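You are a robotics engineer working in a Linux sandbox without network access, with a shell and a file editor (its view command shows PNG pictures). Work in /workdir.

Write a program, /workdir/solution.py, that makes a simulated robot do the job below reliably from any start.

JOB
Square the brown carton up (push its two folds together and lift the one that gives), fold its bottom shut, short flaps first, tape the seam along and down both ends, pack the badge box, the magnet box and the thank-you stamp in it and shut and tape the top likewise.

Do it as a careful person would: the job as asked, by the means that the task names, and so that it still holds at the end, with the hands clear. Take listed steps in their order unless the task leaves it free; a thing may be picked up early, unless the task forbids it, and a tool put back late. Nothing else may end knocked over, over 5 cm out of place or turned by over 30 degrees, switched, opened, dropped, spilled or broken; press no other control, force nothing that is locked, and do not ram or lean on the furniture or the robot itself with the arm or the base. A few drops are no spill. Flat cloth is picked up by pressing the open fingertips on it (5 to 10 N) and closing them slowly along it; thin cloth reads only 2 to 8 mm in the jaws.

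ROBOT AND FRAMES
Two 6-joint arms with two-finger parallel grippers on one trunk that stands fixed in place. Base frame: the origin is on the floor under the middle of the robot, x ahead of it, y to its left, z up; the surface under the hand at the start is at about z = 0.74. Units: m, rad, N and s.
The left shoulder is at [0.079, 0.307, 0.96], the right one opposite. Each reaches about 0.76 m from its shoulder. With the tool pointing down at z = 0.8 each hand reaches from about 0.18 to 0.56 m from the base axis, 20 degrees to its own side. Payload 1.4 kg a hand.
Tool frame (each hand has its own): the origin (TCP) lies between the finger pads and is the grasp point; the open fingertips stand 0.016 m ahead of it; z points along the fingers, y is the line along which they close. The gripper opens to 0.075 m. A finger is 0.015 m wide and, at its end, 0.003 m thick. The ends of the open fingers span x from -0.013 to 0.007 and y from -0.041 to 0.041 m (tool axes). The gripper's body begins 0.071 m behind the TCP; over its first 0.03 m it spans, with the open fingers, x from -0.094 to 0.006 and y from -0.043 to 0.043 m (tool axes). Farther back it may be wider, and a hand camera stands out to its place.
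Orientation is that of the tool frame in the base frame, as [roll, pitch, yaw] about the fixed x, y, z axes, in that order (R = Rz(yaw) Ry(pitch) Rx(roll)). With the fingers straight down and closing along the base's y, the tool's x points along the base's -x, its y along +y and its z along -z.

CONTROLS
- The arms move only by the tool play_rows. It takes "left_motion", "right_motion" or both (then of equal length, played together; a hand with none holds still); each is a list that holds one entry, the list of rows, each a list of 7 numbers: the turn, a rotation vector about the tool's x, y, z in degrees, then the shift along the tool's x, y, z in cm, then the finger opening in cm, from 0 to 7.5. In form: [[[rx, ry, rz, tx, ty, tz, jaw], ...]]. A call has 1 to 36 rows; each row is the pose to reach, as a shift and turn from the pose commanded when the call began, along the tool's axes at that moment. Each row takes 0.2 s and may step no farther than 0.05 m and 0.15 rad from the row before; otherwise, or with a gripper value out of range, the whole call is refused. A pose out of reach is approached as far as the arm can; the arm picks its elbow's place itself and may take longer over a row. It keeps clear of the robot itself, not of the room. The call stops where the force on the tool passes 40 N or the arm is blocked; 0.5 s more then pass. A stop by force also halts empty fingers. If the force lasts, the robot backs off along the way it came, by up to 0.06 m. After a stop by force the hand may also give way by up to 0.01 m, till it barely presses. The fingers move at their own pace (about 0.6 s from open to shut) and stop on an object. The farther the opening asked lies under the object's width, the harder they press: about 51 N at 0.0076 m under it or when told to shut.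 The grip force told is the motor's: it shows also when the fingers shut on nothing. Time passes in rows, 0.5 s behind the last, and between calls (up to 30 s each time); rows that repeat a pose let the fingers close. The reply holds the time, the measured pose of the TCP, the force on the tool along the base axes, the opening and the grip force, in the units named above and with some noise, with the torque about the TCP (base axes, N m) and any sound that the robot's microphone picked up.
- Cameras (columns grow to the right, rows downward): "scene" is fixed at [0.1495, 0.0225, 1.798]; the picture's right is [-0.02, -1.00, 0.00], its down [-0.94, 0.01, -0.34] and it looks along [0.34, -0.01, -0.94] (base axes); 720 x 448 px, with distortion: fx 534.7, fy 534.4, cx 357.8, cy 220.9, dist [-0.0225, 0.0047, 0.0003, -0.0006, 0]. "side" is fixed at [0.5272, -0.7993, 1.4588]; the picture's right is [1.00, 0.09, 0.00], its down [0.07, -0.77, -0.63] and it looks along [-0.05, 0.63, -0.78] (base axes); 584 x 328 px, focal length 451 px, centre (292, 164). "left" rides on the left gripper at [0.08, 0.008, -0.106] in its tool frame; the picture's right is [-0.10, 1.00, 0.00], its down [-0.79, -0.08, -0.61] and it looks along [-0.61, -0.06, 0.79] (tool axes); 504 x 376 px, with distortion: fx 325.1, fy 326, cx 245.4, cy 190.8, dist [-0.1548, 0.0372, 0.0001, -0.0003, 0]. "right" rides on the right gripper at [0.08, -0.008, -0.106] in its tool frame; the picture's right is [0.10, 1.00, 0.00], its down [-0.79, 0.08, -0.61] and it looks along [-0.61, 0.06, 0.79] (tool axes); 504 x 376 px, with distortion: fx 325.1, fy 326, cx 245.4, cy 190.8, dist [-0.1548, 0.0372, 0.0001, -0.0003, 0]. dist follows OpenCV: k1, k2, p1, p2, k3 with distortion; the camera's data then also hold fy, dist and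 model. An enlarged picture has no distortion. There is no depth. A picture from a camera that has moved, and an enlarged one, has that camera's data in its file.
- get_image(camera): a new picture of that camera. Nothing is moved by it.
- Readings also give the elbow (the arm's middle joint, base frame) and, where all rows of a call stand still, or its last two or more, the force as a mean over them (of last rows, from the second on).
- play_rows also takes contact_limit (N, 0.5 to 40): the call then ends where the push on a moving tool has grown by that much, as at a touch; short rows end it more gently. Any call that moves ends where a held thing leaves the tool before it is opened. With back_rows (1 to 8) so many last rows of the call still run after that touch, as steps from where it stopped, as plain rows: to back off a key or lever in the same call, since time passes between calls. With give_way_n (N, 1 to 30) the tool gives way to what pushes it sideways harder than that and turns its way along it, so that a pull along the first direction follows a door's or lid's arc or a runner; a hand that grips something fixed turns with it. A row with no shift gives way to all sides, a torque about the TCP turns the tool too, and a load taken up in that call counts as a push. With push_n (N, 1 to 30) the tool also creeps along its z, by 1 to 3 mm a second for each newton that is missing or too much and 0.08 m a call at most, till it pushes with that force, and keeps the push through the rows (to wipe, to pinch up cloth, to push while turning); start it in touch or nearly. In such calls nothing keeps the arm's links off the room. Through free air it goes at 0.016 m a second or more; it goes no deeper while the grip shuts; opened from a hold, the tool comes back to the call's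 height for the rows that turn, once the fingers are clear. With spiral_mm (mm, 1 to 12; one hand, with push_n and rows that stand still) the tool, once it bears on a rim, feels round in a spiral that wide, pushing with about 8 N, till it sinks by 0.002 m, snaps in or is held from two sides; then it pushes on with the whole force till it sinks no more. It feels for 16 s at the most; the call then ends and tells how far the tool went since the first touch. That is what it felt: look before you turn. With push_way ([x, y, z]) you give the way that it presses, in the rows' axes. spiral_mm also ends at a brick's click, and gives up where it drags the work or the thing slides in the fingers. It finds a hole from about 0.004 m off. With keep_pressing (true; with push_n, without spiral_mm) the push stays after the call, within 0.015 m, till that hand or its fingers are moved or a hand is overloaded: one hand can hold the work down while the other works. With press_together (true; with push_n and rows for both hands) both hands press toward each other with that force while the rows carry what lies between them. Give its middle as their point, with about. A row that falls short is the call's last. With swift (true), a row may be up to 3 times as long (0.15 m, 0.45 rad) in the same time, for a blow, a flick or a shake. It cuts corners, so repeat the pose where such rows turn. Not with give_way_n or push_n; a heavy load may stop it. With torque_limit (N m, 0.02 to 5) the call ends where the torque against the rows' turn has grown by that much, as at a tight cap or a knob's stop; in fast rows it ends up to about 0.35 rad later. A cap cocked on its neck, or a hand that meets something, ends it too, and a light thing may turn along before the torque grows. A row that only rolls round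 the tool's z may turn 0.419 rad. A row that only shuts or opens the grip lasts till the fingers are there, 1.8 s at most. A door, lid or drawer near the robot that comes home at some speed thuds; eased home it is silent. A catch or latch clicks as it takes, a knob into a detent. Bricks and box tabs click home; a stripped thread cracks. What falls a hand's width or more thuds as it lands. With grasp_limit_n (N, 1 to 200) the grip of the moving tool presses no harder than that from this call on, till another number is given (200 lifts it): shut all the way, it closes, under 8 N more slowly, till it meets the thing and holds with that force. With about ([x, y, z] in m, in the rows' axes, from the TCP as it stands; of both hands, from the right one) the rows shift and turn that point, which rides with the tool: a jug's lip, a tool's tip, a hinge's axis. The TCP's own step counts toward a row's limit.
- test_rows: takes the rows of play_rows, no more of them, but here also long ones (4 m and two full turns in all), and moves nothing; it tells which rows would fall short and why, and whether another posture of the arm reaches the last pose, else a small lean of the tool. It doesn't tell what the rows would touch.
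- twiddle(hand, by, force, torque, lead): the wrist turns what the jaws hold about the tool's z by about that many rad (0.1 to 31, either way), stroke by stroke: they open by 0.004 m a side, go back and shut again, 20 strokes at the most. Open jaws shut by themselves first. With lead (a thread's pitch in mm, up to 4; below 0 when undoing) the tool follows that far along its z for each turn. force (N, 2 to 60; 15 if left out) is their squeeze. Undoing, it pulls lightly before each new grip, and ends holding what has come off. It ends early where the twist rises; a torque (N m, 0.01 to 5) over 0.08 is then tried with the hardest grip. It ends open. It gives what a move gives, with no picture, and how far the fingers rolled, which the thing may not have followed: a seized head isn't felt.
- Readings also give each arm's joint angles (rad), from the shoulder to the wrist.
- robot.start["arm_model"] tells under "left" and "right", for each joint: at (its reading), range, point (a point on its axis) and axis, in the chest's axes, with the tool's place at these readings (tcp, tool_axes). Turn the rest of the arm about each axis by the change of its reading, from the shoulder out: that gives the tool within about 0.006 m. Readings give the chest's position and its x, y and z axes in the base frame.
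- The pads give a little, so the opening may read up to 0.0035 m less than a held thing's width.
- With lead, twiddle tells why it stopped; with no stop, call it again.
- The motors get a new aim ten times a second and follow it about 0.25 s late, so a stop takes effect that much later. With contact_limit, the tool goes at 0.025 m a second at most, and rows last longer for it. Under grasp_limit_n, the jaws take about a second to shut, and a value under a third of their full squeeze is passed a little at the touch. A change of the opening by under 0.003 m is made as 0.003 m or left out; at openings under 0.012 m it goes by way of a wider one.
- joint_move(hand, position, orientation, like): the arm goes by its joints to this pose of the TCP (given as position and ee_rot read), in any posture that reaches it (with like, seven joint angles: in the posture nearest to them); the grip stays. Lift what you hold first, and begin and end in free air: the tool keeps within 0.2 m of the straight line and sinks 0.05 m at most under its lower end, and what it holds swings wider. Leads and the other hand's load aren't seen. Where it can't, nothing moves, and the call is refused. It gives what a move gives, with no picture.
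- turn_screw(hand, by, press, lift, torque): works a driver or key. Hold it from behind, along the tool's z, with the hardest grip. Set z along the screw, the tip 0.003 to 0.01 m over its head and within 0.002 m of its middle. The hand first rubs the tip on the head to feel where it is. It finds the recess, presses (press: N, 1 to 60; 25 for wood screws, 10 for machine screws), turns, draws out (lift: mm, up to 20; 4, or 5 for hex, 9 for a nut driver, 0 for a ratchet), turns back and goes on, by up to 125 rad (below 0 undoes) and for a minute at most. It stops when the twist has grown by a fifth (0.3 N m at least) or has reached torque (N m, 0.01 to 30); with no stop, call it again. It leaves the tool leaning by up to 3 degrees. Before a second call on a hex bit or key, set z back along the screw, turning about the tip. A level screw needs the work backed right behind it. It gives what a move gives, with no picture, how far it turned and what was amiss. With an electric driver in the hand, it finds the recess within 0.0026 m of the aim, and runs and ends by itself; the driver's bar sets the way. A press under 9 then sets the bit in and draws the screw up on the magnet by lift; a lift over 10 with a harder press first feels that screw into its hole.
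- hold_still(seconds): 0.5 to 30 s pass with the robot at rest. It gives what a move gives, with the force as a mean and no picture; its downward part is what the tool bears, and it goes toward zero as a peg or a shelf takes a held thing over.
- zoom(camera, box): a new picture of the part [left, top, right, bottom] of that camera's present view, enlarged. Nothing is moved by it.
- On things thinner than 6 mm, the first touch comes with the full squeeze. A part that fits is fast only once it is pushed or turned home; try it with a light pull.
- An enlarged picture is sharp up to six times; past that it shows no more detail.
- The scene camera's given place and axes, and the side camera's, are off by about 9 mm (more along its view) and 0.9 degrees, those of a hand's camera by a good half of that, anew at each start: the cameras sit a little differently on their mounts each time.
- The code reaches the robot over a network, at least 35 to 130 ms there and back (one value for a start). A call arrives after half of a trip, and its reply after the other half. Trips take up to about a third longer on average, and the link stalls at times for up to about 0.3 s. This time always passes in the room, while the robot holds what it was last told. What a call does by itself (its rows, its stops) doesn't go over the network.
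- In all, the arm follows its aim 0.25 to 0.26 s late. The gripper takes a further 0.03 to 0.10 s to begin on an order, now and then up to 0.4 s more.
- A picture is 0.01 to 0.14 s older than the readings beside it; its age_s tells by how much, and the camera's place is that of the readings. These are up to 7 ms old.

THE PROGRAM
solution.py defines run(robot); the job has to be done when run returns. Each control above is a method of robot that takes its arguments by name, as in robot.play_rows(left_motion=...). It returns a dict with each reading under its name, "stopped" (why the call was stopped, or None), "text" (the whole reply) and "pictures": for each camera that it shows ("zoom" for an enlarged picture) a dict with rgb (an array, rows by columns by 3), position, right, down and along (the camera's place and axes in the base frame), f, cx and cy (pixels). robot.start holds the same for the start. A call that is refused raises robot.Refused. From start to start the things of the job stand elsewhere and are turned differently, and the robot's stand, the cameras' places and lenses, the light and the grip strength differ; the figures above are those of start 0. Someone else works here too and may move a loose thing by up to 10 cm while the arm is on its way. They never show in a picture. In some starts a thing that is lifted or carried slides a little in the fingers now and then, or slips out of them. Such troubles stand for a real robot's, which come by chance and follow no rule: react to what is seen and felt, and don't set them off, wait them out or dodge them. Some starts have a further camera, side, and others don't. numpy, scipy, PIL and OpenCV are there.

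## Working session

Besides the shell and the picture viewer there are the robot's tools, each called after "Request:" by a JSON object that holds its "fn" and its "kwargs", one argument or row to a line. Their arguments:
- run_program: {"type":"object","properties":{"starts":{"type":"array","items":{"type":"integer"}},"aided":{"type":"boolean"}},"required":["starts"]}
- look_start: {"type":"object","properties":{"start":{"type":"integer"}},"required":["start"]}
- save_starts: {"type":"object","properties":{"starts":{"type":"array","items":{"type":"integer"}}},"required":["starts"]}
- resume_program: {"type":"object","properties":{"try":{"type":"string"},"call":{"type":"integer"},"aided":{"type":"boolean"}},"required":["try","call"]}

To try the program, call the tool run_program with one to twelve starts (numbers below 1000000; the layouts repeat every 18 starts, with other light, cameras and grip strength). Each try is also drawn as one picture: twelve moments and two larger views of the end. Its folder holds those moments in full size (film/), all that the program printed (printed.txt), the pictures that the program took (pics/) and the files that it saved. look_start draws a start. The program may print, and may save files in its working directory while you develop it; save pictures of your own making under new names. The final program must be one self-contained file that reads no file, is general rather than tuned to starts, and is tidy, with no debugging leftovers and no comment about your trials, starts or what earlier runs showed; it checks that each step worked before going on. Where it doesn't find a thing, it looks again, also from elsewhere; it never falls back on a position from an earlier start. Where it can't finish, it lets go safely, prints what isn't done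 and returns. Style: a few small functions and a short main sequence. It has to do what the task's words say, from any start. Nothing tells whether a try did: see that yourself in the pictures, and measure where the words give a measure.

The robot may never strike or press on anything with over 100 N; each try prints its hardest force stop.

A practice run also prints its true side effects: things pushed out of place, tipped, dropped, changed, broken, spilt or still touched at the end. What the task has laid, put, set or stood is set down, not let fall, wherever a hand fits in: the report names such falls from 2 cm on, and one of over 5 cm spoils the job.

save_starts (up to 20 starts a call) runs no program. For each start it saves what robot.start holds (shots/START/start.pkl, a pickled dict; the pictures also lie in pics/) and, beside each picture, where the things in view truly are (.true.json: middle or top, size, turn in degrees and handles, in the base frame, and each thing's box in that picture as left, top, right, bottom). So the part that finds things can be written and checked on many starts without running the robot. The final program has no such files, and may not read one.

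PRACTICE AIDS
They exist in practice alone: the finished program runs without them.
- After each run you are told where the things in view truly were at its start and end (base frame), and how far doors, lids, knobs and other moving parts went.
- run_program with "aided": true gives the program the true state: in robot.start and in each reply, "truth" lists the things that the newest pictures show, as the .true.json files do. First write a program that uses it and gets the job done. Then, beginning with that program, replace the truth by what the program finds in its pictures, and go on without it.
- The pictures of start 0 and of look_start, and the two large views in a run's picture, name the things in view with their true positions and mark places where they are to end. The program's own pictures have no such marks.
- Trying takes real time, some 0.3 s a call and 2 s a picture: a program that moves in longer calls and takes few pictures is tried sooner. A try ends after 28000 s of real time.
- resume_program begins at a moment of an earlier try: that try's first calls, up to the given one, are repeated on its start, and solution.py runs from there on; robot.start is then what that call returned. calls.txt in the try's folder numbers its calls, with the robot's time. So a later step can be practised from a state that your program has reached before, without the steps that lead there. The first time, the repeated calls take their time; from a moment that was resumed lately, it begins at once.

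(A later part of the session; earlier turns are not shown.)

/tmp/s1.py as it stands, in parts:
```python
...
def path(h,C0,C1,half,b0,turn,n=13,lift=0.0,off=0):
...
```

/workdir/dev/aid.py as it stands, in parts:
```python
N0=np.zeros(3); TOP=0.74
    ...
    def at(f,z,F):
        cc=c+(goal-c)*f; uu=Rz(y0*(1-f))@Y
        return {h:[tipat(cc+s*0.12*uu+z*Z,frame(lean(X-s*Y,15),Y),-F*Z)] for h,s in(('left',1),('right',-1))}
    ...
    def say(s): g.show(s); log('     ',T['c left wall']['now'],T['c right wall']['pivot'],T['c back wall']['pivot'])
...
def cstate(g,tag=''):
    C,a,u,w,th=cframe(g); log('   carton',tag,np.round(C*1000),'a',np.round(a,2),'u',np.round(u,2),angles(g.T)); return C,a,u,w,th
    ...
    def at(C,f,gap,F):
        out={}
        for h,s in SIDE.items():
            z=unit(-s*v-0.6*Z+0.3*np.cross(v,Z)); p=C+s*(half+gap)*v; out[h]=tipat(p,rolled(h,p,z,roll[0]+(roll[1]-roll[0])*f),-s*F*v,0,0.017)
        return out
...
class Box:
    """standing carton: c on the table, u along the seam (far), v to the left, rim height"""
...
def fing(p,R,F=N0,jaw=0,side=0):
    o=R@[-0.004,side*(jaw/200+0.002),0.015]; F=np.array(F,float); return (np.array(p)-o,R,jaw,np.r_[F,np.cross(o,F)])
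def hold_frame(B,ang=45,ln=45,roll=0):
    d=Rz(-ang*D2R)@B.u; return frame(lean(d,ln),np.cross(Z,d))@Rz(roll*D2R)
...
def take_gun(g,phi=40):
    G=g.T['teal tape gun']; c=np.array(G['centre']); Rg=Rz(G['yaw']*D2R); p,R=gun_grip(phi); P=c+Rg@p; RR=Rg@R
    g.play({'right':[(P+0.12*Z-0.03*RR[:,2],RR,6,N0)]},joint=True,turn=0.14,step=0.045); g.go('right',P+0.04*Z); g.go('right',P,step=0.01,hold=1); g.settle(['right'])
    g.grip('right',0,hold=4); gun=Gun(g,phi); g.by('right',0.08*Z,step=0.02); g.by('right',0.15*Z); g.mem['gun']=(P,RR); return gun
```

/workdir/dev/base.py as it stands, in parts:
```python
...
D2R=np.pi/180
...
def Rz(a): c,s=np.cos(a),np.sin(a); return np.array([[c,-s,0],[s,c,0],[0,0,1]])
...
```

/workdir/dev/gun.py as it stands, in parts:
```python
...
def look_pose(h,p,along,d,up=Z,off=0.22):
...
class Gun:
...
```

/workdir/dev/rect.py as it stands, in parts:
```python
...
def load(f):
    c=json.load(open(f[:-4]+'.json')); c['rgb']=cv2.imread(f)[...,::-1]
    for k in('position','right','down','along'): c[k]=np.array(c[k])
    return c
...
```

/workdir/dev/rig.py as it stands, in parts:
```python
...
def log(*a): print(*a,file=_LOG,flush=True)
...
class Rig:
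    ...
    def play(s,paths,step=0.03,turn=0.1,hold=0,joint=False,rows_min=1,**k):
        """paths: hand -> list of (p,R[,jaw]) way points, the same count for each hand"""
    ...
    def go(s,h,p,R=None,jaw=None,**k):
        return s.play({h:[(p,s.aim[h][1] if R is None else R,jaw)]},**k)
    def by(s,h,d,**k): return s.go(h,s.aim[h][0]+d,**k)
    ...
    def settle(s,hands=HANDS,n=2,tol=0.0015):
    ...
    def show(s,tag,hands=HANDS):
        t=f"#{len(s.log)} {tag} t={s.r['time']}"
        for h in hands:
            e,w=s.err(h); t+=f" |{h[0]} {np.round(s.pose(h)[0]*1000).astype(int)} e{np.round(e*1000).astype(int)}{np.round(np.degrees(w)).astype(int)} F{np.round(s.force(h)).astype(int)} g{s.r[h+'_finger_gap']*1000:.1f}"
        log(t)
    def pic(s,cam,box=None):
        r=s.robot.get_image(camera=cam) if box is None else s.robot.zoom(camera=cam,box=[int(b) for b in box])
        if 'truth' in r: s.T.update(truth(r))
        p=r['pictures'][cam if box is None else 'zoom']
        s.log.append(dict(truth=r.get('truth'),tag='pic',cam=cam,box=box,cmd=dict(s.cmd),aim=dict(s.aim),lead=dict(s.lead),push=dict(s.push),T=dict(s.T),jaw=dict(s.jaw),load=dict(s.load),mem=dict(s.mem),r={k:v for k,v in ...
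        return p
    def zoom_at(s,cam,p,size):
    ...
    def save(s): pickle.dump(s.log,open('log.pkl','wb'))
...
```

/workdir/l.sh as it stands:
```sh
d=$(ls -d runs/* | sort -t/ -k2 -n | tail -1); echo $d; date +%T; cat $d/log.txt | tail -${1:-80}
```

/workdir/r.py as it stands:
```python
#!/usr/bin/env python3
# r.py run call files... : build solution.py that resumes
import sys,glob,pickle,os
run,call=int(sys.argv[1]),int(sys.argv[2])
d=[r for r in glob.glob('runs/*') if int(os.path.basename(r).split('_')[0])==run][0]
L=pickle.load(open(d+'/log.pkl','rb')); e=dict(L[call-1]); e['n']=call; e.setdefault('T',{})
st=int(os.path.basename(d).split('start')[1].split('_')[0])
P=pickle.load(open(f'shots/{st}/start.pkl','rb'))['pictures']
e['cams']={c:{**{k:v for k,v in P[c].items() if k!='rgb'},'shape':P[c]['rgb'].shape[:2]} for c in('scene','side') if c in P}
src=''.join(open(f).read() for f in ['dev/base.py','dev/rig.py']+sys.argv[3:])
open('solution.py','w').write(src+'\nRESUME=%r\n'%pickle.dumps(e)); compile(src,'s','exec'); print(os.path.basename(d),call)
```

View /workdir/v/m.png

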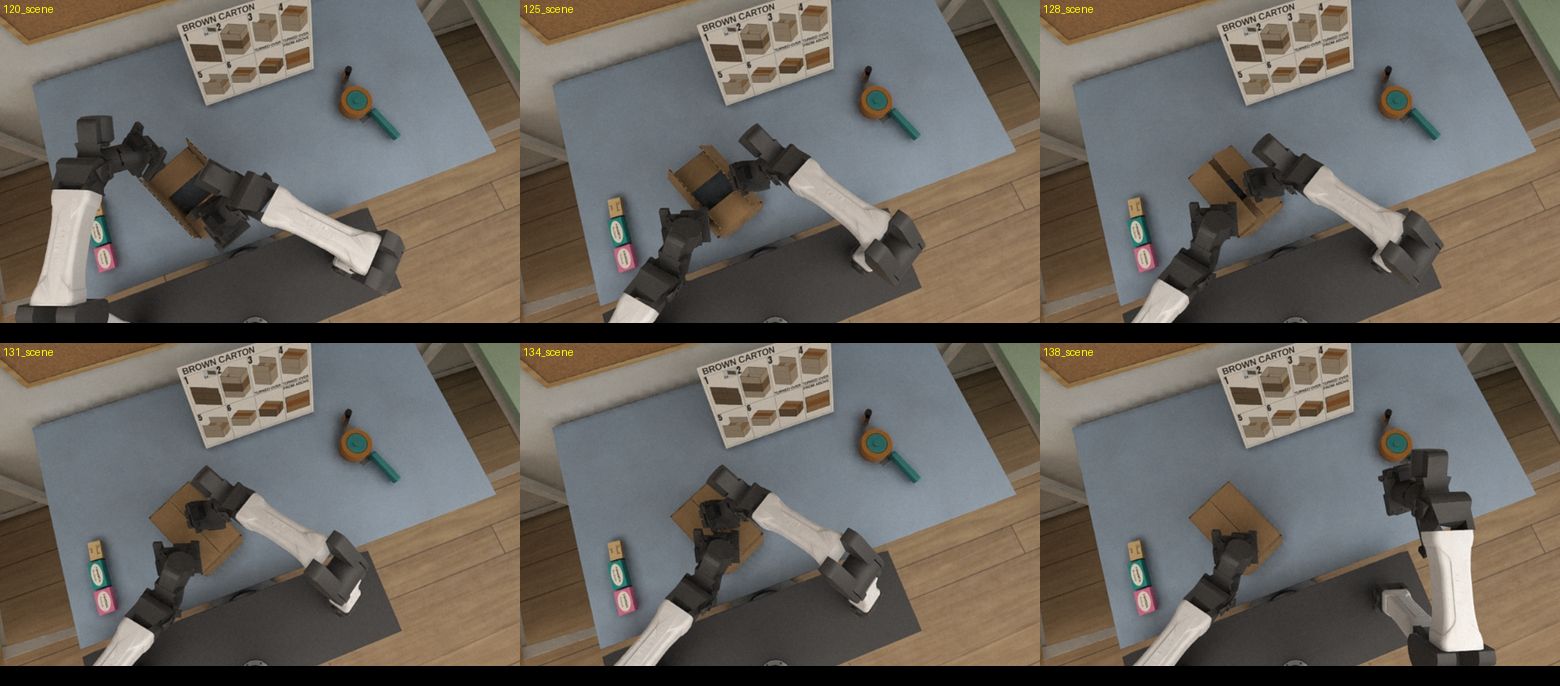

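```bash
cd /workdir && cat > dev/e18.py <<'E'
def run(robot):
    g=Rig(robot); B=Box(g,0.917); gun=take_gun(g); t=-B.u; h='right'
    def wp(u,z,F=N0,al=50): return gun.wp(B.at(u,0,z),t,al,F)
    def see(tag):
        g.zoom_at('scene',B.at(0.07,0,0),0.2); g.zoom_at('side',B.at(0.09,0,-0.02),0.16); cstate(g); gun.say(tag)
    g.play({h:[gun.wp(B.at(0.12,-0.2,0.05),t,40)]},joint=True,turn=0.1); g.play({h:[wp(0.16,0.03),wp(0.15,-0.035)]},step=0.02,hold=1); g.settle([h]); see('ready')
    g.play({h:[wp(0.125,-0.035),wp(0.122,-0.035,4*t)]},step=0.005,rows_min=2,hold=2); see('wall')
    g.play({h:[wp(0.122,0,4*t)]},step=0.005,hold=1); see('up')
    g.play({h:[wp(0.1105+0.0115*np.cos(a),0.0115*np.sin(a),6*(t*np.cos(a)-Z*np.sin(a))) for a in(0.5,1.0,1.57)]+[wp(0.06,0.0115,-8*Z)]},step=0.005,hold=1); see('top')
    g.play({h:[wp(0.035,0.0115,-8*Z)]},step=0.005,hold=1); see('top2')
    g.save()
E
./r.py 39 114 dev/gun.py dev/aid.py dev/e18.py
```

```text
039_start1 114
```

Request:
{"fn": "resume_program", "kwargs": {
  "try": "039_start1",
  "call": 114,
  "aided": true
}}

```text
start 1: the program ran to its end; ended at 199 s after 37 calls; force stops 0; side effects: order carton back bottom is still touched; order carton front bottom is still touched; order tape gun is still touched; picture: runs/040_start1/film.png
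truly, at the start (base frame, m): brown carton middle [0.357, -0.127, 0.742], turned -89.0 degrees; badge box middle [0.262, 0.081, 0.755], turned 151.0 degrees; brown carton inside top [0.312, -0.127, 0.818], turned -89.0 degrees; magnet box middle [0.373, 0.115, 0.757], turned -135.0 degrees; thank-you stamp middle [0.578, -0.041, 0.752], turned -154.0 degrees; brown carton back wall middle [0.358, -0.277, 0.751], turned to 178.0 degrees (shut 90.0, open 0.0); brown carton back bottom flap middle [0.269, -0.277, 0.751], turned to 0.0 degrees (shut 90.0, open 0.0); brown carton front bottom flap middle [0.268, -0.128, 0.742], turned to 0.0 degrees (shut 90.0, open 0.0); brown carton left wall middle [0.356, -0.092, 0.748], turned to 2.0 degrees (shut 90.0, open 0.0); brown carton back top flap middle [0.447, -0.276, 0.751], turned to 0.0 degrees (shut 90.0, open 0.0); brown carton left bottom flap middle [0.271, -0.092, 0.748], turned to 0.0 degrees (shut 90.0, open 0.0); brown carton front top flap middle [0.445, -0.126, 0.742], turned to 0.0 degrees (shut 90.0, open 0.0); brown carton left top flap middle [0.441, -0.091, 0.748], turned to 0.0 degrees (shut 90.0, open 0.0); teal tape gun middle [0.479, -0.595, 0.769], turned 20.0 degrees
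truly, at the end (base frame, m): brown carton middle [0.361, 0.095, 0.866], turned -155.0 degrees; badge box middle [0.294, 0.38, 0.755], turned 180.0 degrees; brown carton inside top [0.393, 0.026, 0.911], turned -155.0 degrees; magnet box middle [0.38, 0.38, 0.757], turned -179.0 degrees; thank-you stamp middle [0.46, 0.373, 0.752], turned 176.0 degrees; brown carton right bottom flap middle [0.327, -0.005, 0.913], turned to 90.3 degrees (shut 90.0, open 0.0); brown carton front bottom flap middle [0.377, 0.06, 0.917], turned to 90.3 degrees (shut 90.0, open 0.0); brown carton back bottom flap middle [0.412, -0.009, 0.917], turned to 90.3 degrees (shut 90.0, open 0.0); brown carton right wall middle [0.293, -0.022, 0.866], turned to 90.7 degrees (shut 90.0, open 0.0); teal tape gun middle [0.407, 0.01, 1.069], turned 22.0 degrees; brown carton left bottom flap middle [0.461, 0.057, 0.913], turned to 90.3 degrees (shut 90.0, open 0.0); brown carton back wall middle [0.428, -0.043, 0.866], turned to 89.3 degrees (shut 90.0, open 0.0); brown carton right top flap middle [0.293, -0.021, 0.781], turned to -0.0 degrees (shut 90.0, open 0.0); brown carton front top flap middle [0.361, 0.096, 0.778], turned to -0.3 degrees (shut 90.0, open 0.0); brown carton left wall middle [0.496, 0.073, 0.866], turned to 90.7 degrees (shut 90.0, open 0.0); brown carton back top flap middle [0.426, -0.039, 0.778], turned to 6.9 degrees (shut 90.0, open 0.0)
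truly, parts that move: brown carton back wall turns from 90 (shut) to 0 (open) degrees: 178 at the start, 87 to 178 on the way, 89.3 at the end; brown carton back bottom flap turns from 90 (shut) to 0 (open) degrees: 0 at the start, -6.1 to 90.3 on the way, 90.3 at the end; brown carton front bottom flap turns from 90 (shut) to 0 (open) degrees: 0 at the start, -0.2 to 90.3 on the way, 90.3 at the end; brown carton left wall turns from 90 (shut) to 0 (open) degrees: 2 at the start, 2 to 93 on the way, 90.7 at the end; brown carton back top flap turns from 90 (shut) to 0 (open) degrees: 0 at the start, 0 to 12 on the way, 6.9 at the end; brown carton left bottom flap turns from 90 (shut) to 0 (open) degrees: 0 at the start, 0 to 161.4 on the way, 90.3 at the end; brown carton front top flap turns from 90 (shut) to 0 (open) degrees: 0 at the start, -9.5 to 1.4 on the way, -0.3 at the end; brown carton left top flap turns from 90 (shut) to 0 (open) degrees: 0 at the start, 0 to 0.3 on the way, 0.3 at the end
```

```bash
cd /workdir && ./l.sh; ./m.py -k zoom -c 4 -w 400
```

```text
runs/040_start1
00:46:35
   carton  [395.  24. 866.] a [-0. -0. -1.] u [0.9  0.44 0.  ] bB=90 fB=90 lB=90 rB=90 bT=8 fT=-2 lT=0 rT=-0 bW=89 lW=91 rW=91
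   carton  [394.  26. 866.] a [-0. -0. -1.] u [0.9  0.44 0.  ] bB=90 fB=90 lB=90 rB=90 bT=7 fT=-0 lT=0 rT=-0 bW=89 lW=91 rW=91
#131 ready t=187.3 |r [ 430   42 1067] e[-1  0  1][0 0 0] F[-2 -1 -5] g21.8
      rol [528.  91. 883.] M [-0.13, 0.23, 0.03] true [0.478, 0.07, 1.023] [0.863, 1.183] 29.0 92 cart [0.361, 0.095, 0.866] -155.0 []
   carton  [394.  26. 866.] a [-0. -0. -1.] u [0.9  0.44 0.  ] bB=90 fB=90 lB=90 rB=90 bT=7 fT=-0 lT=0 rT=-0 bW=89 lW=91 rW=91
#136 wall t=189.9 |r [ 411   32 1072] e[5 3 6][ 1 -2  0] F[ 7  3 -2] g21.8
      rol [518.  84. 894.] M [0.32, -0.47, -0.07] true [0.463, 0.061, 1.032] [0.875, 1.189] 28.0 92 cart [0.361, 0.095, 0.866] -155.0 []
  !! 137 heard rip
   carton  [394.  26. 866.] a [-0. -0. -1.] u [0.9  0.44 0.  ] bB=90 fB=90 lB=90 rB=90 bT=7 fT=-0 lT=0 rT=-0 bW=89 lW=91 rW=91
#141 up t=192.4 |r [ 409   30 1102] e[3 1 1][ 0 -1  0] F[ 3  3 -5] g21.8
      rol [510.  79. 919.] M [0.24, -0.49, 0.0] true [0.46, 0.059, 1.059] [0.9, 1.218] 28.0 92 cart [0.361, 0.095, 0.866] -155.0 []
  !! 142 the left forearm leant on something, up to 4 N 
  !! 142 heard rip, rip
   carton  [394.  26. 866.] a [-0. -0. -1.] u [0.9  0.44 0.  ] bB=90 fB=90 lB=90 rB=90 bT=7 fT=-0 lT=0 rT=-0 bW=89 lW=91 rW=91
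#146 top t=196.9 |r [ 365    1 1107] e[15 -1 -6][-1 -3 -2] F[6 1 4] g21.8
      rol [475.  41. 928.] M [0.22, -0.42, -0.02] true [0.419, 0.027, 1.069] [0.913, 1.225] 23.0 90 cart [0.361, 0.095, 0.866] -155.0 []
  !! 147 the left forearm leant on something, up to 8 N 
   carton  [394.  26. 866.] a [-0. -0. -1.] u [0.9  0.44 0.  ] bB=90 fB=90 lB=90 rB=90 bT=7 fT=-0 lT=0 rT=-0 bW=89 lW=91 rW=91
#151 top2 t=198.9 |r [ 351  -13 1108] e[23 -4 -5][-1 -2 -4] F[7 0 4] g21.8
      rol [461.  24. 927.] M [0.2, -0.31, 0.04] true [0.407, 0.01, 1.069] [0.913, 1.226] 22.0 90 cart [0.361, 0.095, 0.866] -155.0 []
runs/040_start1 10 (1600, 792)
```

View /workdir/v/m.png

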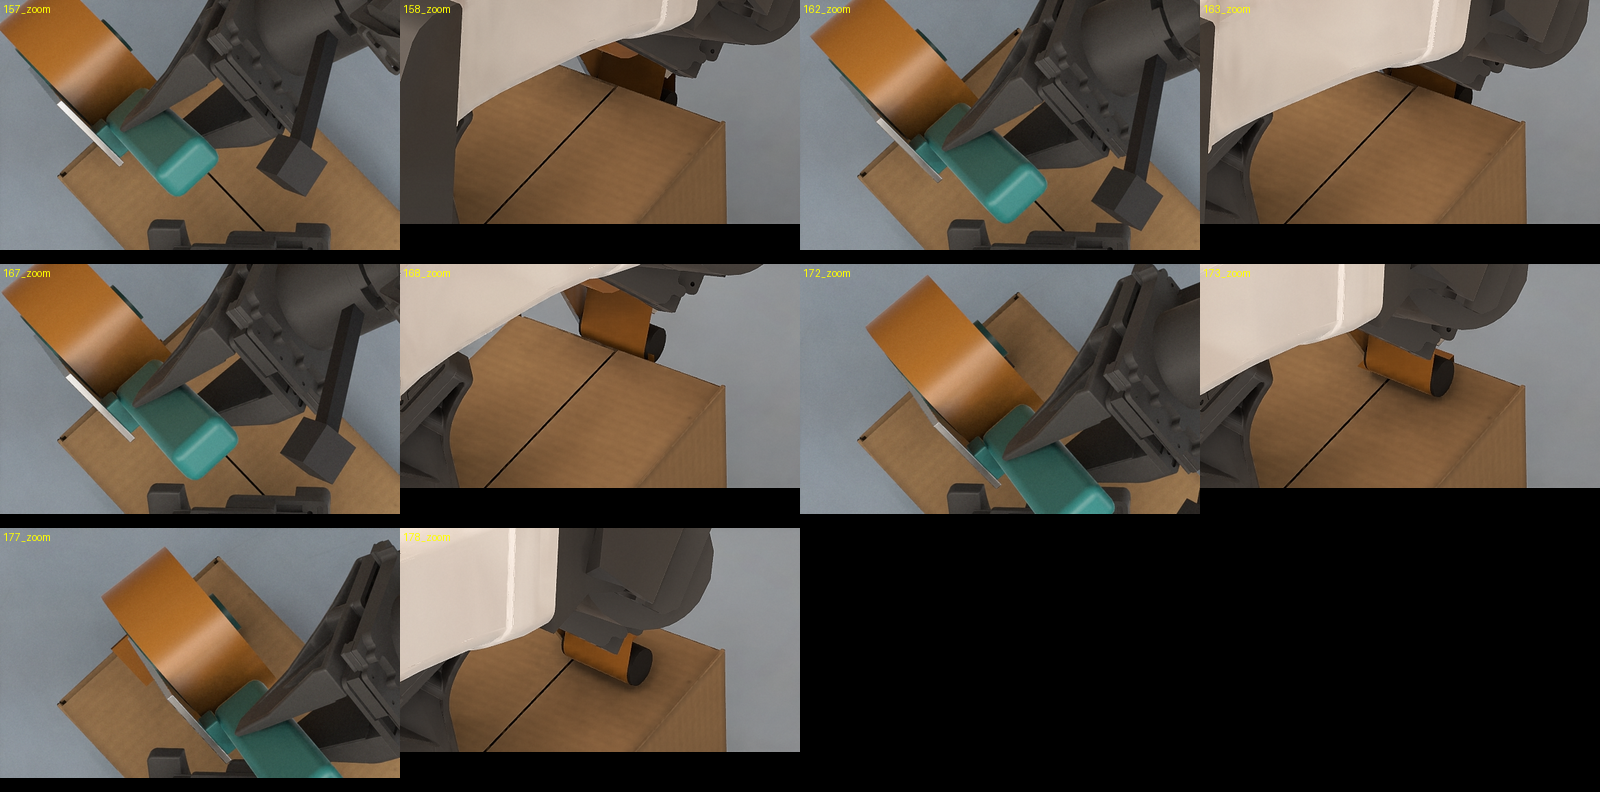

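```bash
cd /workdir && ./m.py -k zoom,side -c 2 -w 700 -s -3; python3 - <<'E'
import pickle
L=pickle.load(open('runs/040_start1/log.pkl','rb'))
print(L[141]['r']['text']); print(L[-1]['T'].keys())
E
```

```text
runs/040_start1 3 (1400, 924)
time: 196.9
left_position: [0.3291, 0.0192, 0.939]
left_ee_rot: [-3.121, 0.777, 2.789]
left_ft_force: [-1.1, -0.4, 17.4]
left_moment: [0.12, -0.12, -0.27]
left_finger_gap: 0.0597
left_gripper_force: 0.0
left_joint angles: [0.916, 0.021, 0.0, 2.11, 0.309, 1.936, 0.421]
left_elbow: [0.076, 0.28, 1.2242]
right_position: [0.365, 0.0013, 1.1068]
right_ee_rot: [2.22, -0.568, 2.646]
right_ft_force: [6.4, 0.6, 3.8]
right_moment: [0.22, -0.42, -0.02]
right_finger_gap: 0.0218
right_gripper_force: 60.1
right_joint angles: [0.414, 0.12, 0.0, 1.681, 0.639, 0.73, 1.522]
right_elbow: [0.107, -0.279, 1.2221]
right joints allow a turn about the tool's z of: [0.349, -3.665]
the left forearm leant on something, up to 4 N
chest position: [-0.0001, 0.0001, 0.9599]
chest axes: [[1.0, 0.0, 0.0002], [0.0, 1.0, 0.0], [-0.0002, 0.0, 1.0]]
heard: rip, rip
stops so far: 1, the hardest at 52 N
dict_keys(['c', 'badge box', 'c inside', 'magnet box', 'thank-you stamp', 'c back wall', 'c back bottom flap', 'c front bottom flap', 'c left wall', 'c back top flap', 'c left bottom flap', 'c front top flap', 'c left top flap', 'teal tape gun', 'leaflet', 'c right wall', 'c right bottom flap', 'c right top flap'])
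```

View /workdir/v/m.png

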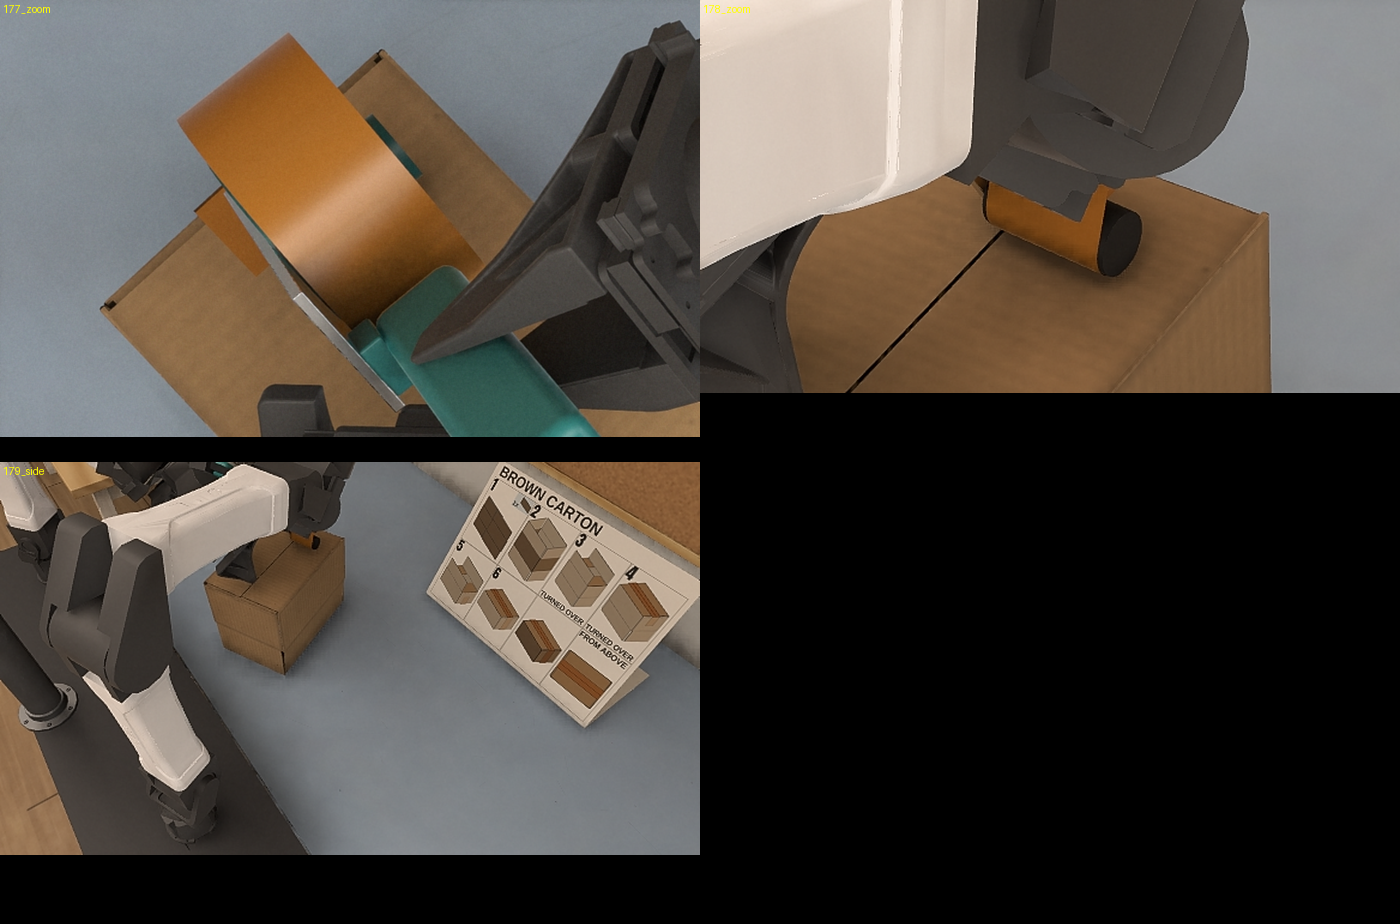

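```bash
cd /workdir && cat > dev/e19.py <<'E'
def run(robot):
    g=Rig(robot); B=Box(g,0.917); gun=Gun(g); t=-B.u; h='right'
    def wp(u,z,F=N0,al=50): return gun.wp(B.at(u,0.006,z),t,al,F)
    def see(tag,p=B.at(-0.09,0,-0.01)):
        g.zoom_at('scene',p,0.2); g.zoom_at('side',p,0.16); cstate(g); gun.say(tag)
    g.play({'left':[(g.aim['left'][0]+0.02*Z+0.02*B.v,g.aim['left'][1],None,N0)]}); g.by('left',0.1*B.v+0.02*Z); cstate(g)
    g.go('left',*look_pose('left',B.at(0.1,0,-0.01),-B.v-0.55*B.u-0.5*Z,0.22),joint=True,hold=2); g.pic('left'); g.show('look')
    R=hold_frame(B,80,50)
    g.play({'left':[fing(B.at(0,0.12,0.06),R,N0,7.5)]},joint=True); g.play({'left':[fing(B.at(0,0.058,0.01),R,N0,7.5),fing(B.at(0,0.058,0.004),R,-16*Z,7.5)]},rows_min=3,hold=1); g.show('press')
    g.play({h:[wp(0.035,0.0115,-8*Z+3*t),wp(-0.1105,0.0115,-8*Z+3*t)]},step=0.008,hold=1); see('near end')
    g.play({h:[wp(-0.1105-0.0115*np.sin(a),0.0115*np.cos(a),-6*(t*np.sin(a)+Z*np.cos(a))+3*(t*np.cos(a)-Z*np.sin(a))) for a in(0.5,1.0,1.57)]},step=0.005,rows_min=2,hold=1); see('corner')
    g.play({h:[wp(-0.122,-0.05,-5*t-3*Z)]},step=0.005,hold=1); see('down')
    for al in(58,66,74):
        g.play({h:[wp(-0.122,-0.05,-6*t-3*Z,al)]},turn=0.03,hold=1); see(f'al {al}')
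    g.play({h:[wp(-0.15,-0.05,N0,70)]},step=0.005,hold=1); see('off')
    g.save()
E
./r.py 40 151 dev/gun.py dev/aid.py dev/e19.py
```

```text
040_start1 151
```

Request:
{"fn": "resume_program", "kwargs": {
  "try": "040_start1",
  "call": 151,
  "aided": true
}}

```text
start 1: the program ran to its end; ended at 232 s after 45 calls; force stops 0; side effects: order carton front bottom is still touched; order tape gun is still touched; picture: runs/041_start1/film.png
truly, at the start (base frame, m): brown carton middle [0.357, -0.127, 0.742], turned -89.0 degrees; badge box middle [0.262, 0.081, 0.755], turned 151.0 degrees; brown carton inside top [0.312, -0.127, 0.818], turned -89.0 degrees; magnet box middle [0.373, 0.115, 0.757], turned -135.0 degrees; thank-you stamp middle [0.578, -0.041, 0.752], turned -154.0 degrees; brown carton back wall middle [0.358, -0.277, 0.751], turned to 178.0 degrees (shut 90.0, open 0.0); brown carton back bottom flap middle [0.269, -0.277, 0.751], turned to 0.0 degrees (shut 90.0, open 0.0); brown carton front bottom flap middle [0.268, -0.128, 0.742], turned to 0.0 degrees (shut 90.0, open 0.0); brown carton left wall middle [0.356, -0.092, 0.748], turned to 2.0 degrees (shut 90.0, open 0.0); brown carton back top flap middle [0.447, -0.276, 0.751], turned to 0.0 degrees (shut 90.0, open 0.0); brown carton left bottom flap middle [0.271, -0.092, 0.748], turned to 0.0 degrees (shut 90.0, open 0.0); brown carton front top flap middle [0.445, -0.126, 0.742], turned to 0.0 degrees (shut 90.0, open 0.0); brown carton left top flap middle [0.441, -0.091, 0.748], turned to 0.0 degrees (shut 90.0, open 0.0); teal tape gun middle [0.479, -0.595, 0.769], turned 20.0 degrees
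truly, at the end (base frame, m): brown carton middle [0.368, 0.083, 0.864], turned -156.0 degrees; badge box middle [0.294, 0.38, 0.755], turned 180.0 degrees; magnet box middle [0.38, 0.38, 0.757], turned -179.0 degrees; thank-you stamp middle [0.46, 0.373, 0.752], turned 176.0 degrees; brown carton front bottom flap middle [0.384, 0.048, 0.918], turned to 84.0 degrees (shut 90.0, open 0.0); teal tape gun middle [0.303, -0.03, 1.071], turned 11.0 degrees; brown carton right bottom flap middle [0.333, -0.017, 0.91], turned to 89.5 degrees (shut 90.0, open 0.0); brown carton left bottom flap middle [0.468, 0.042, 0.91], turned to 89.6 degrees (shut 90.0, open 0.0); brown carton back bottom flap middle [0.417, -0.022, 0.915], turned to 87.8 degrees (shut 90.0, open 0.0); brown carton right wall middle [0.299, -0.033, 0.863], turned to 90.6 degrees (shut 90.0, open 0.0); brown carton front top flap middle [0.364, 0.092, 0.777], turned to -15.0 degrees (shut 90.0, open 0.0); brown carton left wall middle [0.503, 0.059, 0.863], turned to 90.6 degrees (shut 90.0, open 0.0); brown carton back wall middle [0.433, -0.057, 0.863], turned to 89.4 degrees (shut 90.0, open 0.0); brown carton right top flap middle [0.298, -0.032, 0.778], turned to -0.0 degrees (shut 90.0, open 0.0); brown carton left top flap middle [0.502, 0.059, 0.779], turned to 0.3 degrees (shut 90.0, open 0.0); brown carton back top flap middle [0.428, -0.045, 0.776], turned to 18.9 degrees (shut 90.0, open 0.0)
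truly, parts that move: brown carton back wall turns from 90 (shut) to 0 (open) degrees: 178 at the start, 89.2 to 178 on the way, 89.4 at the end; brown carton back bottom flap turns from 90 (shut) to 0 (open) degrees: 0 at the start, 0 to 90.3 on the way, 87.8 at the end; brown carton front bottom flap turns from 90 (shut) to 0 (open) degrees: 0 at the start, 0 to 90.3 on the way, 84 at the end; brown carton left wall turns from 90 (shut) to 0 (open) degrees: 2 at the start, 2 to 90.8 on the way, 90.6 at the end; brown carton back top flap turns from 90 (shut) to 0 (open) degrees: 0 at the start, -0.4 to 18.9 on the way, 18.9 at the end; brown carton left bottom flap turns from 90 (shut) to 0 (open) degrees: 0 at the start, 0 to 90.3 on the way, 89.6 at the end; brown carton front top flap turns from 90 (shut) to 0 (open) degrees: 0 at the start, -15 to 4.2 on the way, -15 at the end; brown carton left top flap turns from 90 (shut) to 0 (open) degrees: 0 at the start, 0 to 0.3 on the way, 0.3 at the end
```

```bash
cd /workdir && ./l.sh; ./m.py -k zoom,left -c 4 -w 400
```

```text
runs/041_start1
00:50:29
   carton  [394.  26. 866.] a [-0. -0. -1.] u [0.9  0.44 0.  ] bB=90 fB=90 lB=90 rB=90 bT=7 fT=-0 lT=0 rT=-0 bW=89 lW=91 rW=91
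  !! 154 the left forearm leant on something, up to 5 N 
   carton  [392.  32. 866.] a [-0. -0. -1.] u [0.91 0.43 0.  ] bB=90 fB=83 lB=90 rB=90 bT=-0 fT=4 lT=0 rT=-0 bW=89 lW=91 rW=91
#159 look t=207.0 |l [472 145 961] e[3 0 0][ 0 -1  0] F[-3  0 -1] g60.5 |r [ 341  -12 1108] e[13 -3 -4][-1 -2 -2] F[3 0 3] g21.8
#161 press t=212.1 |l [347  90 924] e[-14   0  -3][-2  5  1] F[-2  5 24] g74.9 |r [ 342  -15 1107] e[15 -6 -6][-2 -3 -3] F[ 2 -3  4] g21.8
  !! 162 heard snap
   carton  [400.  15. 864.] a [-0.    0.01 -1.  ] u [0.91 0.42 0.  ] bB=90 fB=84 lB=90 rB=90 bT=18 fT=-14 lT=0 rT=-0 bW=89 lW=91 rW=91
#166 near end t=217.0 |r [ 203  -71 1107] e[ 9 -6 -6][-3 -1 -4] F[ 3 -2  7] g21.8
      rol [307. -40. 922.] M [-0.13, -1.18, -0.39] true [0.26, -0.054, 1.068] [0.909, 1.227] 12.0 85 cart [0.368, 0.084, 0.865] -156.0 []
   carton  [400.  14. 863.] a [-0.    0.01 -1.  ] u [0.91 0.43 0.  ] bB=79 fB=84 lB=89 rB=89 bT=18 fT=-14 lT=0 rT=-0 bW=89 lW=91 rW=91
#171 corner t=219.3 |r [ 206  -70 1106] e[23  0  5][ 0 -9 -3] F[ 1 -1 -2] g21.8
      rol [335. -27. 940.] M [-0.12, 0.42, 0.0] true [0.265, -0.051, 1.074] [0.922, 1.225] 13.0 85 cart [0.368, 0.084, 0.864] -156.0 []
   carton  [400.  13. 863.] a [-0.    0.01 -1.  ] u [0.91 0.42 0.  ] bB=85 fB=84 lB=89 rB=89 bT=18 fT=-15 lT=0 rT=-0 bW=89 lW=91 rW=91
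#176 down t=222.6 |r [ 211  -66 1077] e[28  4 27][  3 -16  -1] F[0 0 2] g21.8
      rol [359. -13. 932.] M [-0.08, -0.18, -0.15] true [0.274, -0.044, 1.056] [0.916, 1.195] 16.0 85 cart [0.368, 0.083, 0.864] -156.0 []
   carton  [400.  13. 863.] a [-0.    0.01 -1.  ] u [0.9  0.43 0.  ] bB=86 fB=84 lB=90 rB=89 bT=19 fT=-15 lT=0 rT=-0 bW=89 lW=91 rW=91
#181 al 58 t=224.6 |r [ 244  -51 1090] e[37  7 25][  4 -19  -1] F[-1 -1 -1] g21.8
      rol [379.  -3. 931.] M [-0.14, -0.36, -0.18] true [0.305, -0.03, 1.062] [0.915, 1.209] 15.0 84 cart [0.368, 0.083, 0.864] -156.0 []
   carton  [400.  13. 863.] a [-0.    0.01 -1.  ] u [0.9  0.43 0.  ] bB=86 fB=84 lB=90 rB=89 bT=19 fT=-15 lT=0 rT=-0 bW=89 lW=91 rW=91
#186 al 66 t=226.7 |r [ 275  -37 1103] e[42  9 29][  5 -21   0] F[-1 -2  0] g21.8
      rol [395.   4. 931.] M [-0.16, -0.46, -0.23] true [0.333, -0.017, 1.069] [0.915, 1.223] 14.0 84 cart [0.368, 0.083, 0.864] -156.0 []
   carton  [401.  13. 863.] a [-0.    0.01 -1.  ] u [0.9  0.43 0.  ] bB=86 fB=84 lB=90 rB=89 bT=19 fT=-15 lT=0 rT=-0 bW=89 lW=91 rW=91
#191 al 74 t=228.8 |r [ 306  -23 1113] e[47 10 33][  7 -24   1] F[-2 -3  1] g21.8
      rol [413.  13. 931.] M [-0.25, -0.67, -0.29] true [0.362, -0.004, 1.074] [0.914, 1.233] 13.0 83 cart [0.368, 0.083, 0.864] -156.0 []
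   carton  [401.  13. 863.] a [-0.    0.01 -1.  ] u [0.9  0.43 0.  ] bB=88 fB=84 lB=90 rB=90 bT=19 fT=-15 lT=0 rT=-0 bW=89 lW=91 rW=91
#196 off t=231.8 |r [ 248  -46 1112] e[27  5 35][  6 -19   1] F[ 2 -2  4] g21.8
      rol [349.  -6. 928.] M [-0.27, -0.96, -0.33] true [0.303, -0.03, 1.072] [0.912, 1.232] 11.0 82 cart [0.368, 0.083, 0.864] -156.0 []
runs/041_start1 15 (1600, 1056)
```

View /workdir/v/m.png

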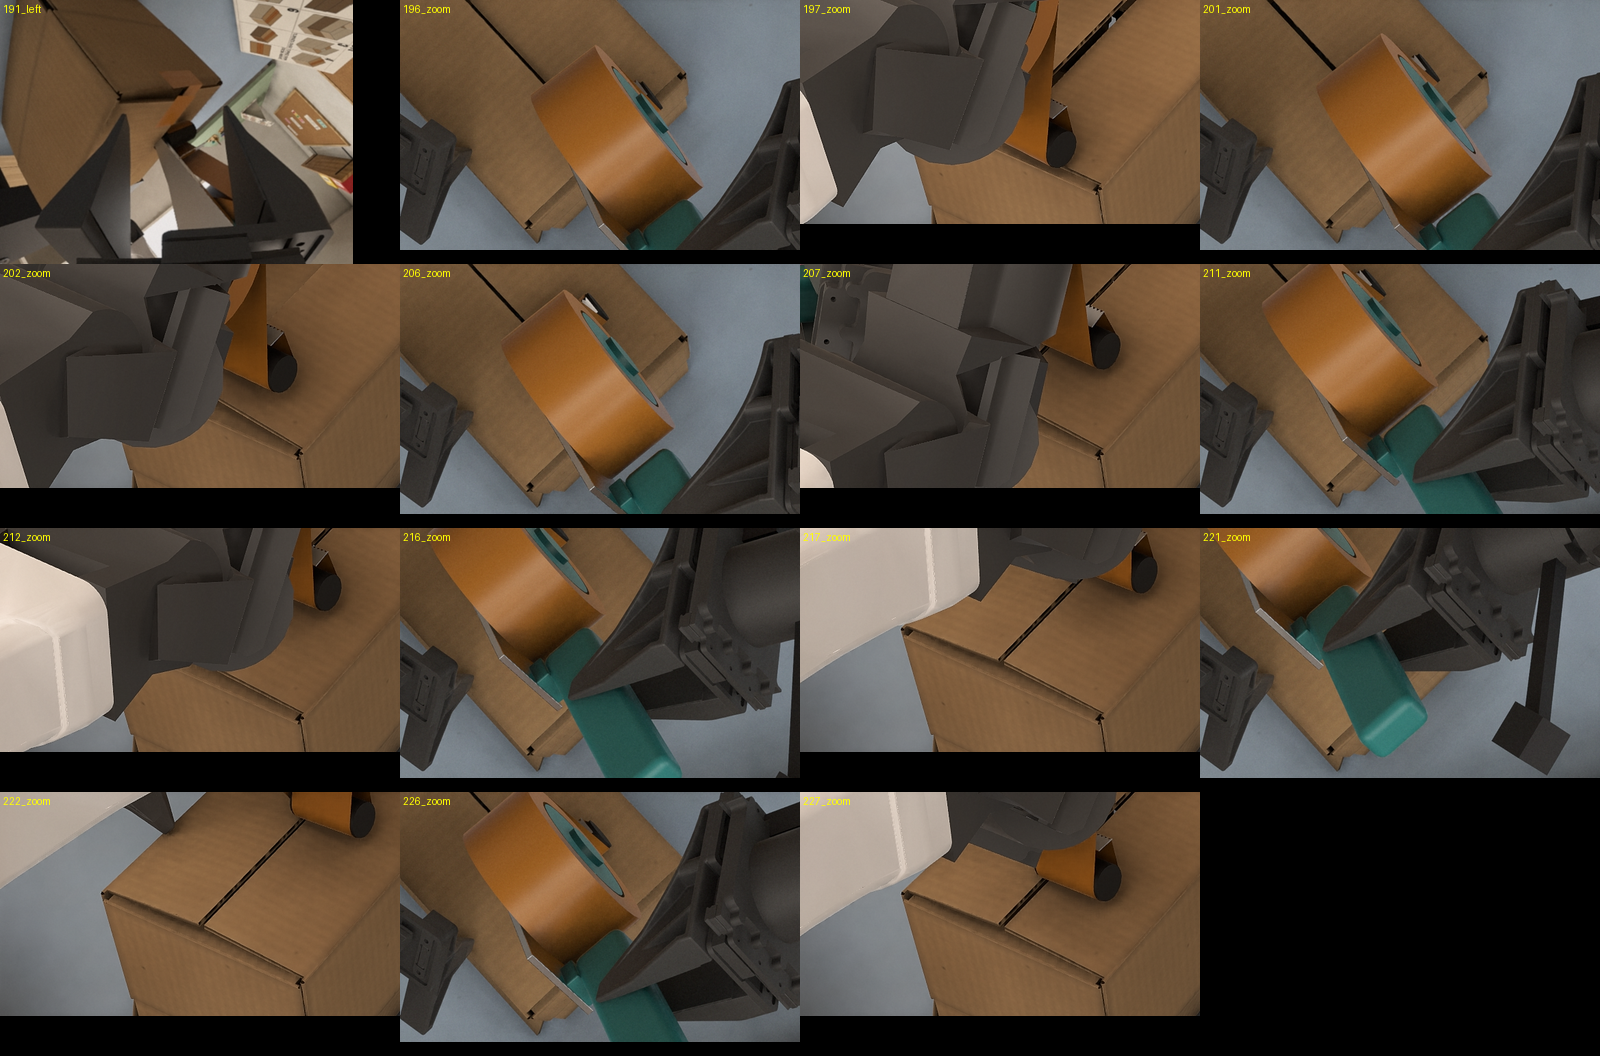

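```bash
cd /workdir && python3 - <<'E'
from PIL import Image
import glob
d='runs/041_start1/'
a=Image.open(d+'pics/191_left.png').crop((130,40,370,240)).resize((720,600),Image.LANCZOS).rotate(180)
print(sorted(glob.glob(d+'pics/*scene.png')), glob.glob(d+'film/*'))
b=Image.open(sorted(glob.glob(d+'pics/*scene.png'))[-1]).crop((220,160,400,310)).resize((720,600),Image.LANCZOS)
W=Image.new('RGB',(1440,600)); W.paste(a,(0,0)); W.paste(b,(720,0)); W.save('v/m.png')
E
```

```text
['runs/041_start1/pics/183_scene.png', 'runs/041_start1/pics/185_scene.png', 'runs/041_start1/pics/189_scene.png', 'runs/041_start1/pics/199_scene.png', 'runs/041_start1/pics/204_scene.png', 'runs/041_start1/pics/209_scene.png', 'runs/041_start1/pics/214_scene.png', 'runs/041_start1/pics/219_scene.png', 'runs/041_start1/pics/224_scene.png', 'runs/041_start1/pics/229_scene.png'] ['runs/041_start1/film/10_232s.png', 'runs/041_start1/film/09_227s.png', 'runs/041_start1/film/03_199s.png', 'runs/041_start1/film/06_217s.png', 'runs/041_start1/film/08_225s.png', 'runs/041_start1/film/02_197s.png', 'runs/041_start1/film/04_199s.png', 'runs/041_start1/film/11_232s.png', 'runs/041_start1/film/01_174s.png', 'runs/041_start1/film/07_223s.png', 'runs/041_start1/film/00_165s.png', 'runs/041_start1/film/05_217s.png']
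```

View /workdir/v/m.png

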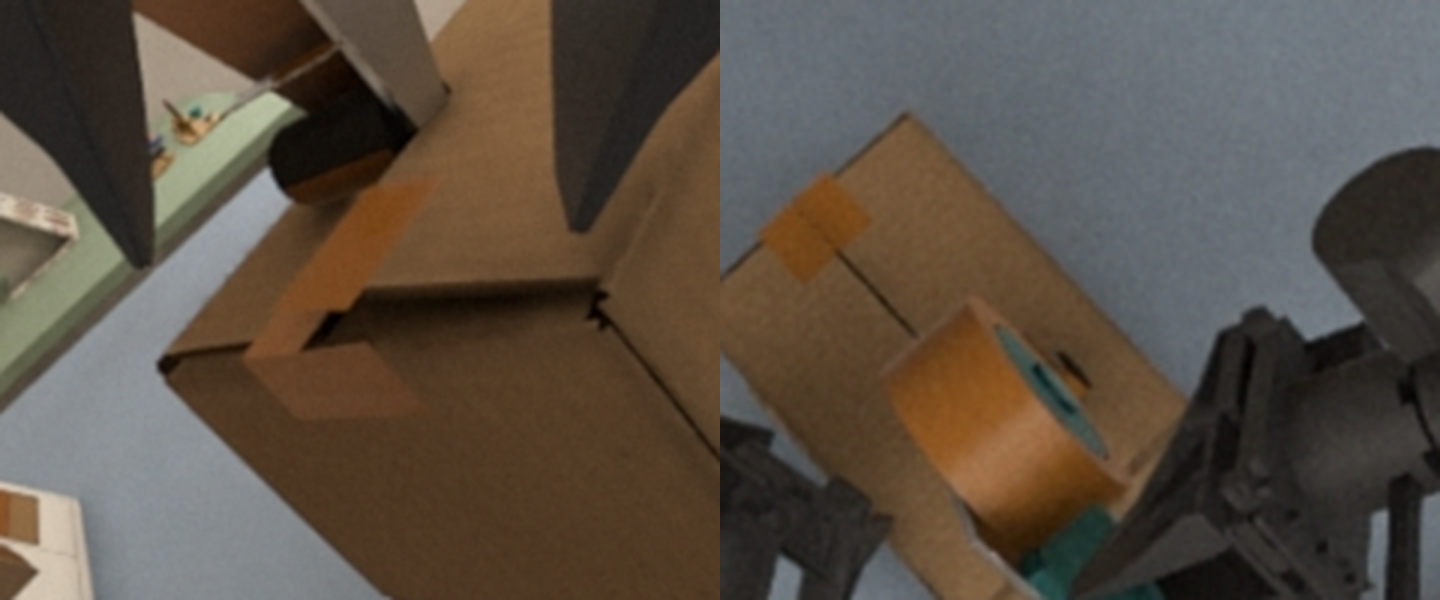

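```bash
cd /workdir && python3 - <<'E'
import json,pickle,sys
sys.path.insert(0,'dev'); from base import *
for k in range(18):
    for t in pickle.load(open(f'shots/{k}/start.pkl','rb')).get('truth',[]) or json.load(open(f'shots/{k}/pics/000_scene.true.json'))['things']:
        if 'gun' in t['name']: print(k,Rz(-t['yaw']*D2R)@(np.array(t['handles'][0])-t['centre']),t['centre'],t['yaw'])
L=pickle.load(open('runs/040_start1/log.pkl','rb'))
for e in L[130::5]: print(e['T']['teal tape gun'])
E
```

```text
0 [-0.0935 -0.0168  0.    ] [0.487, -0.532, 0.769] -9.0
1 [-0.0935 -0.0171  0.    ] [0.479, -0.595, 0.769] 20.0
3 [-0.0934 -0.0164  0.    ] [0.329, -0.584, 0.769] 15.0
4 [-0.0937 -0.0177  0.    ] [0.397, -0.436, 0.769] 2.0
5 [-0.0928 -0.0177  0.    ] [0.556, -0.662, 0.769] 19.0
6 [-0.0934 -0.017   0.    ] [0.404, -0.586, 0.769] 10.0
8 [-0.0939 -0.0169  0.    ] [0.378, -0.427, 0.769] 25.0
9 [-0.093  -0.0174  0.    ] [0.456, -0.505, 0.769] 28.0
10 [-0.0929 -0.017   0.    ] [0.409, -0.388, 0.769] 14.0
12 [-0.0941 -0.0172  0.    ] [0.445, -0.499, 0.769] 24.0
16 [-0.0941 -0.0185  0.    ] [0.385, -0.61, 0.769] 9.0
17 [-0.0935 -0.0172  0.    ] [0.433, -0.545, 0.769] -8.0
{'name': 'teal tape gun', 'centre': [0.478, 0.07, 1.023], 'size': [0.307, 0.125, 0.058], 'yaw': 29.0, 'tilt': 92, 'foot_top_z': [0.863, 1.183], 'handles': [[0.414, 0.037, 1.085]]}
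{'name': 'teal tape gun', 'centre': [0.463, 0.061, 1.032], 'size': [0.307, 0.125, 0.058], 'yaw': 28.0, 'tilt': 92, 'foot_top_z': [0.875, 1.189], 'handles': [[0.396, 0.027, 1.09]]}
{'name': 'teal tape gun', 'centre': [0.46, 0.059, 1.059], 'size': [0.307, 0.125, 0.058], 'yaw': 28.0, 'tilt': 92, 'foot_top_z': [0.9, 1.218], 'handles': [[0.395, 0.025, 1.119]]}
{'name': 'teal tape gun', 'centre': [0.419, 0.027, 1.069], 'size': [0.307, 0.125, 0.058], 'yaw': 23.0, 'tilt': 90, 'foot_top_z': [0.913, 1.225], 'handles': [[0.35, -0.003, 1.127]]}
{'name': 'teal tape gun', 'centre': [0.407, 0.01, 1.069], 'size': [0.307, 0.125, 0.058], 'yaw': 22.0, 'tilt': 90, 'foot_top_z': [0.913, 1.226], 'handles': [[0.337, -0.018, 1.128]]}
```

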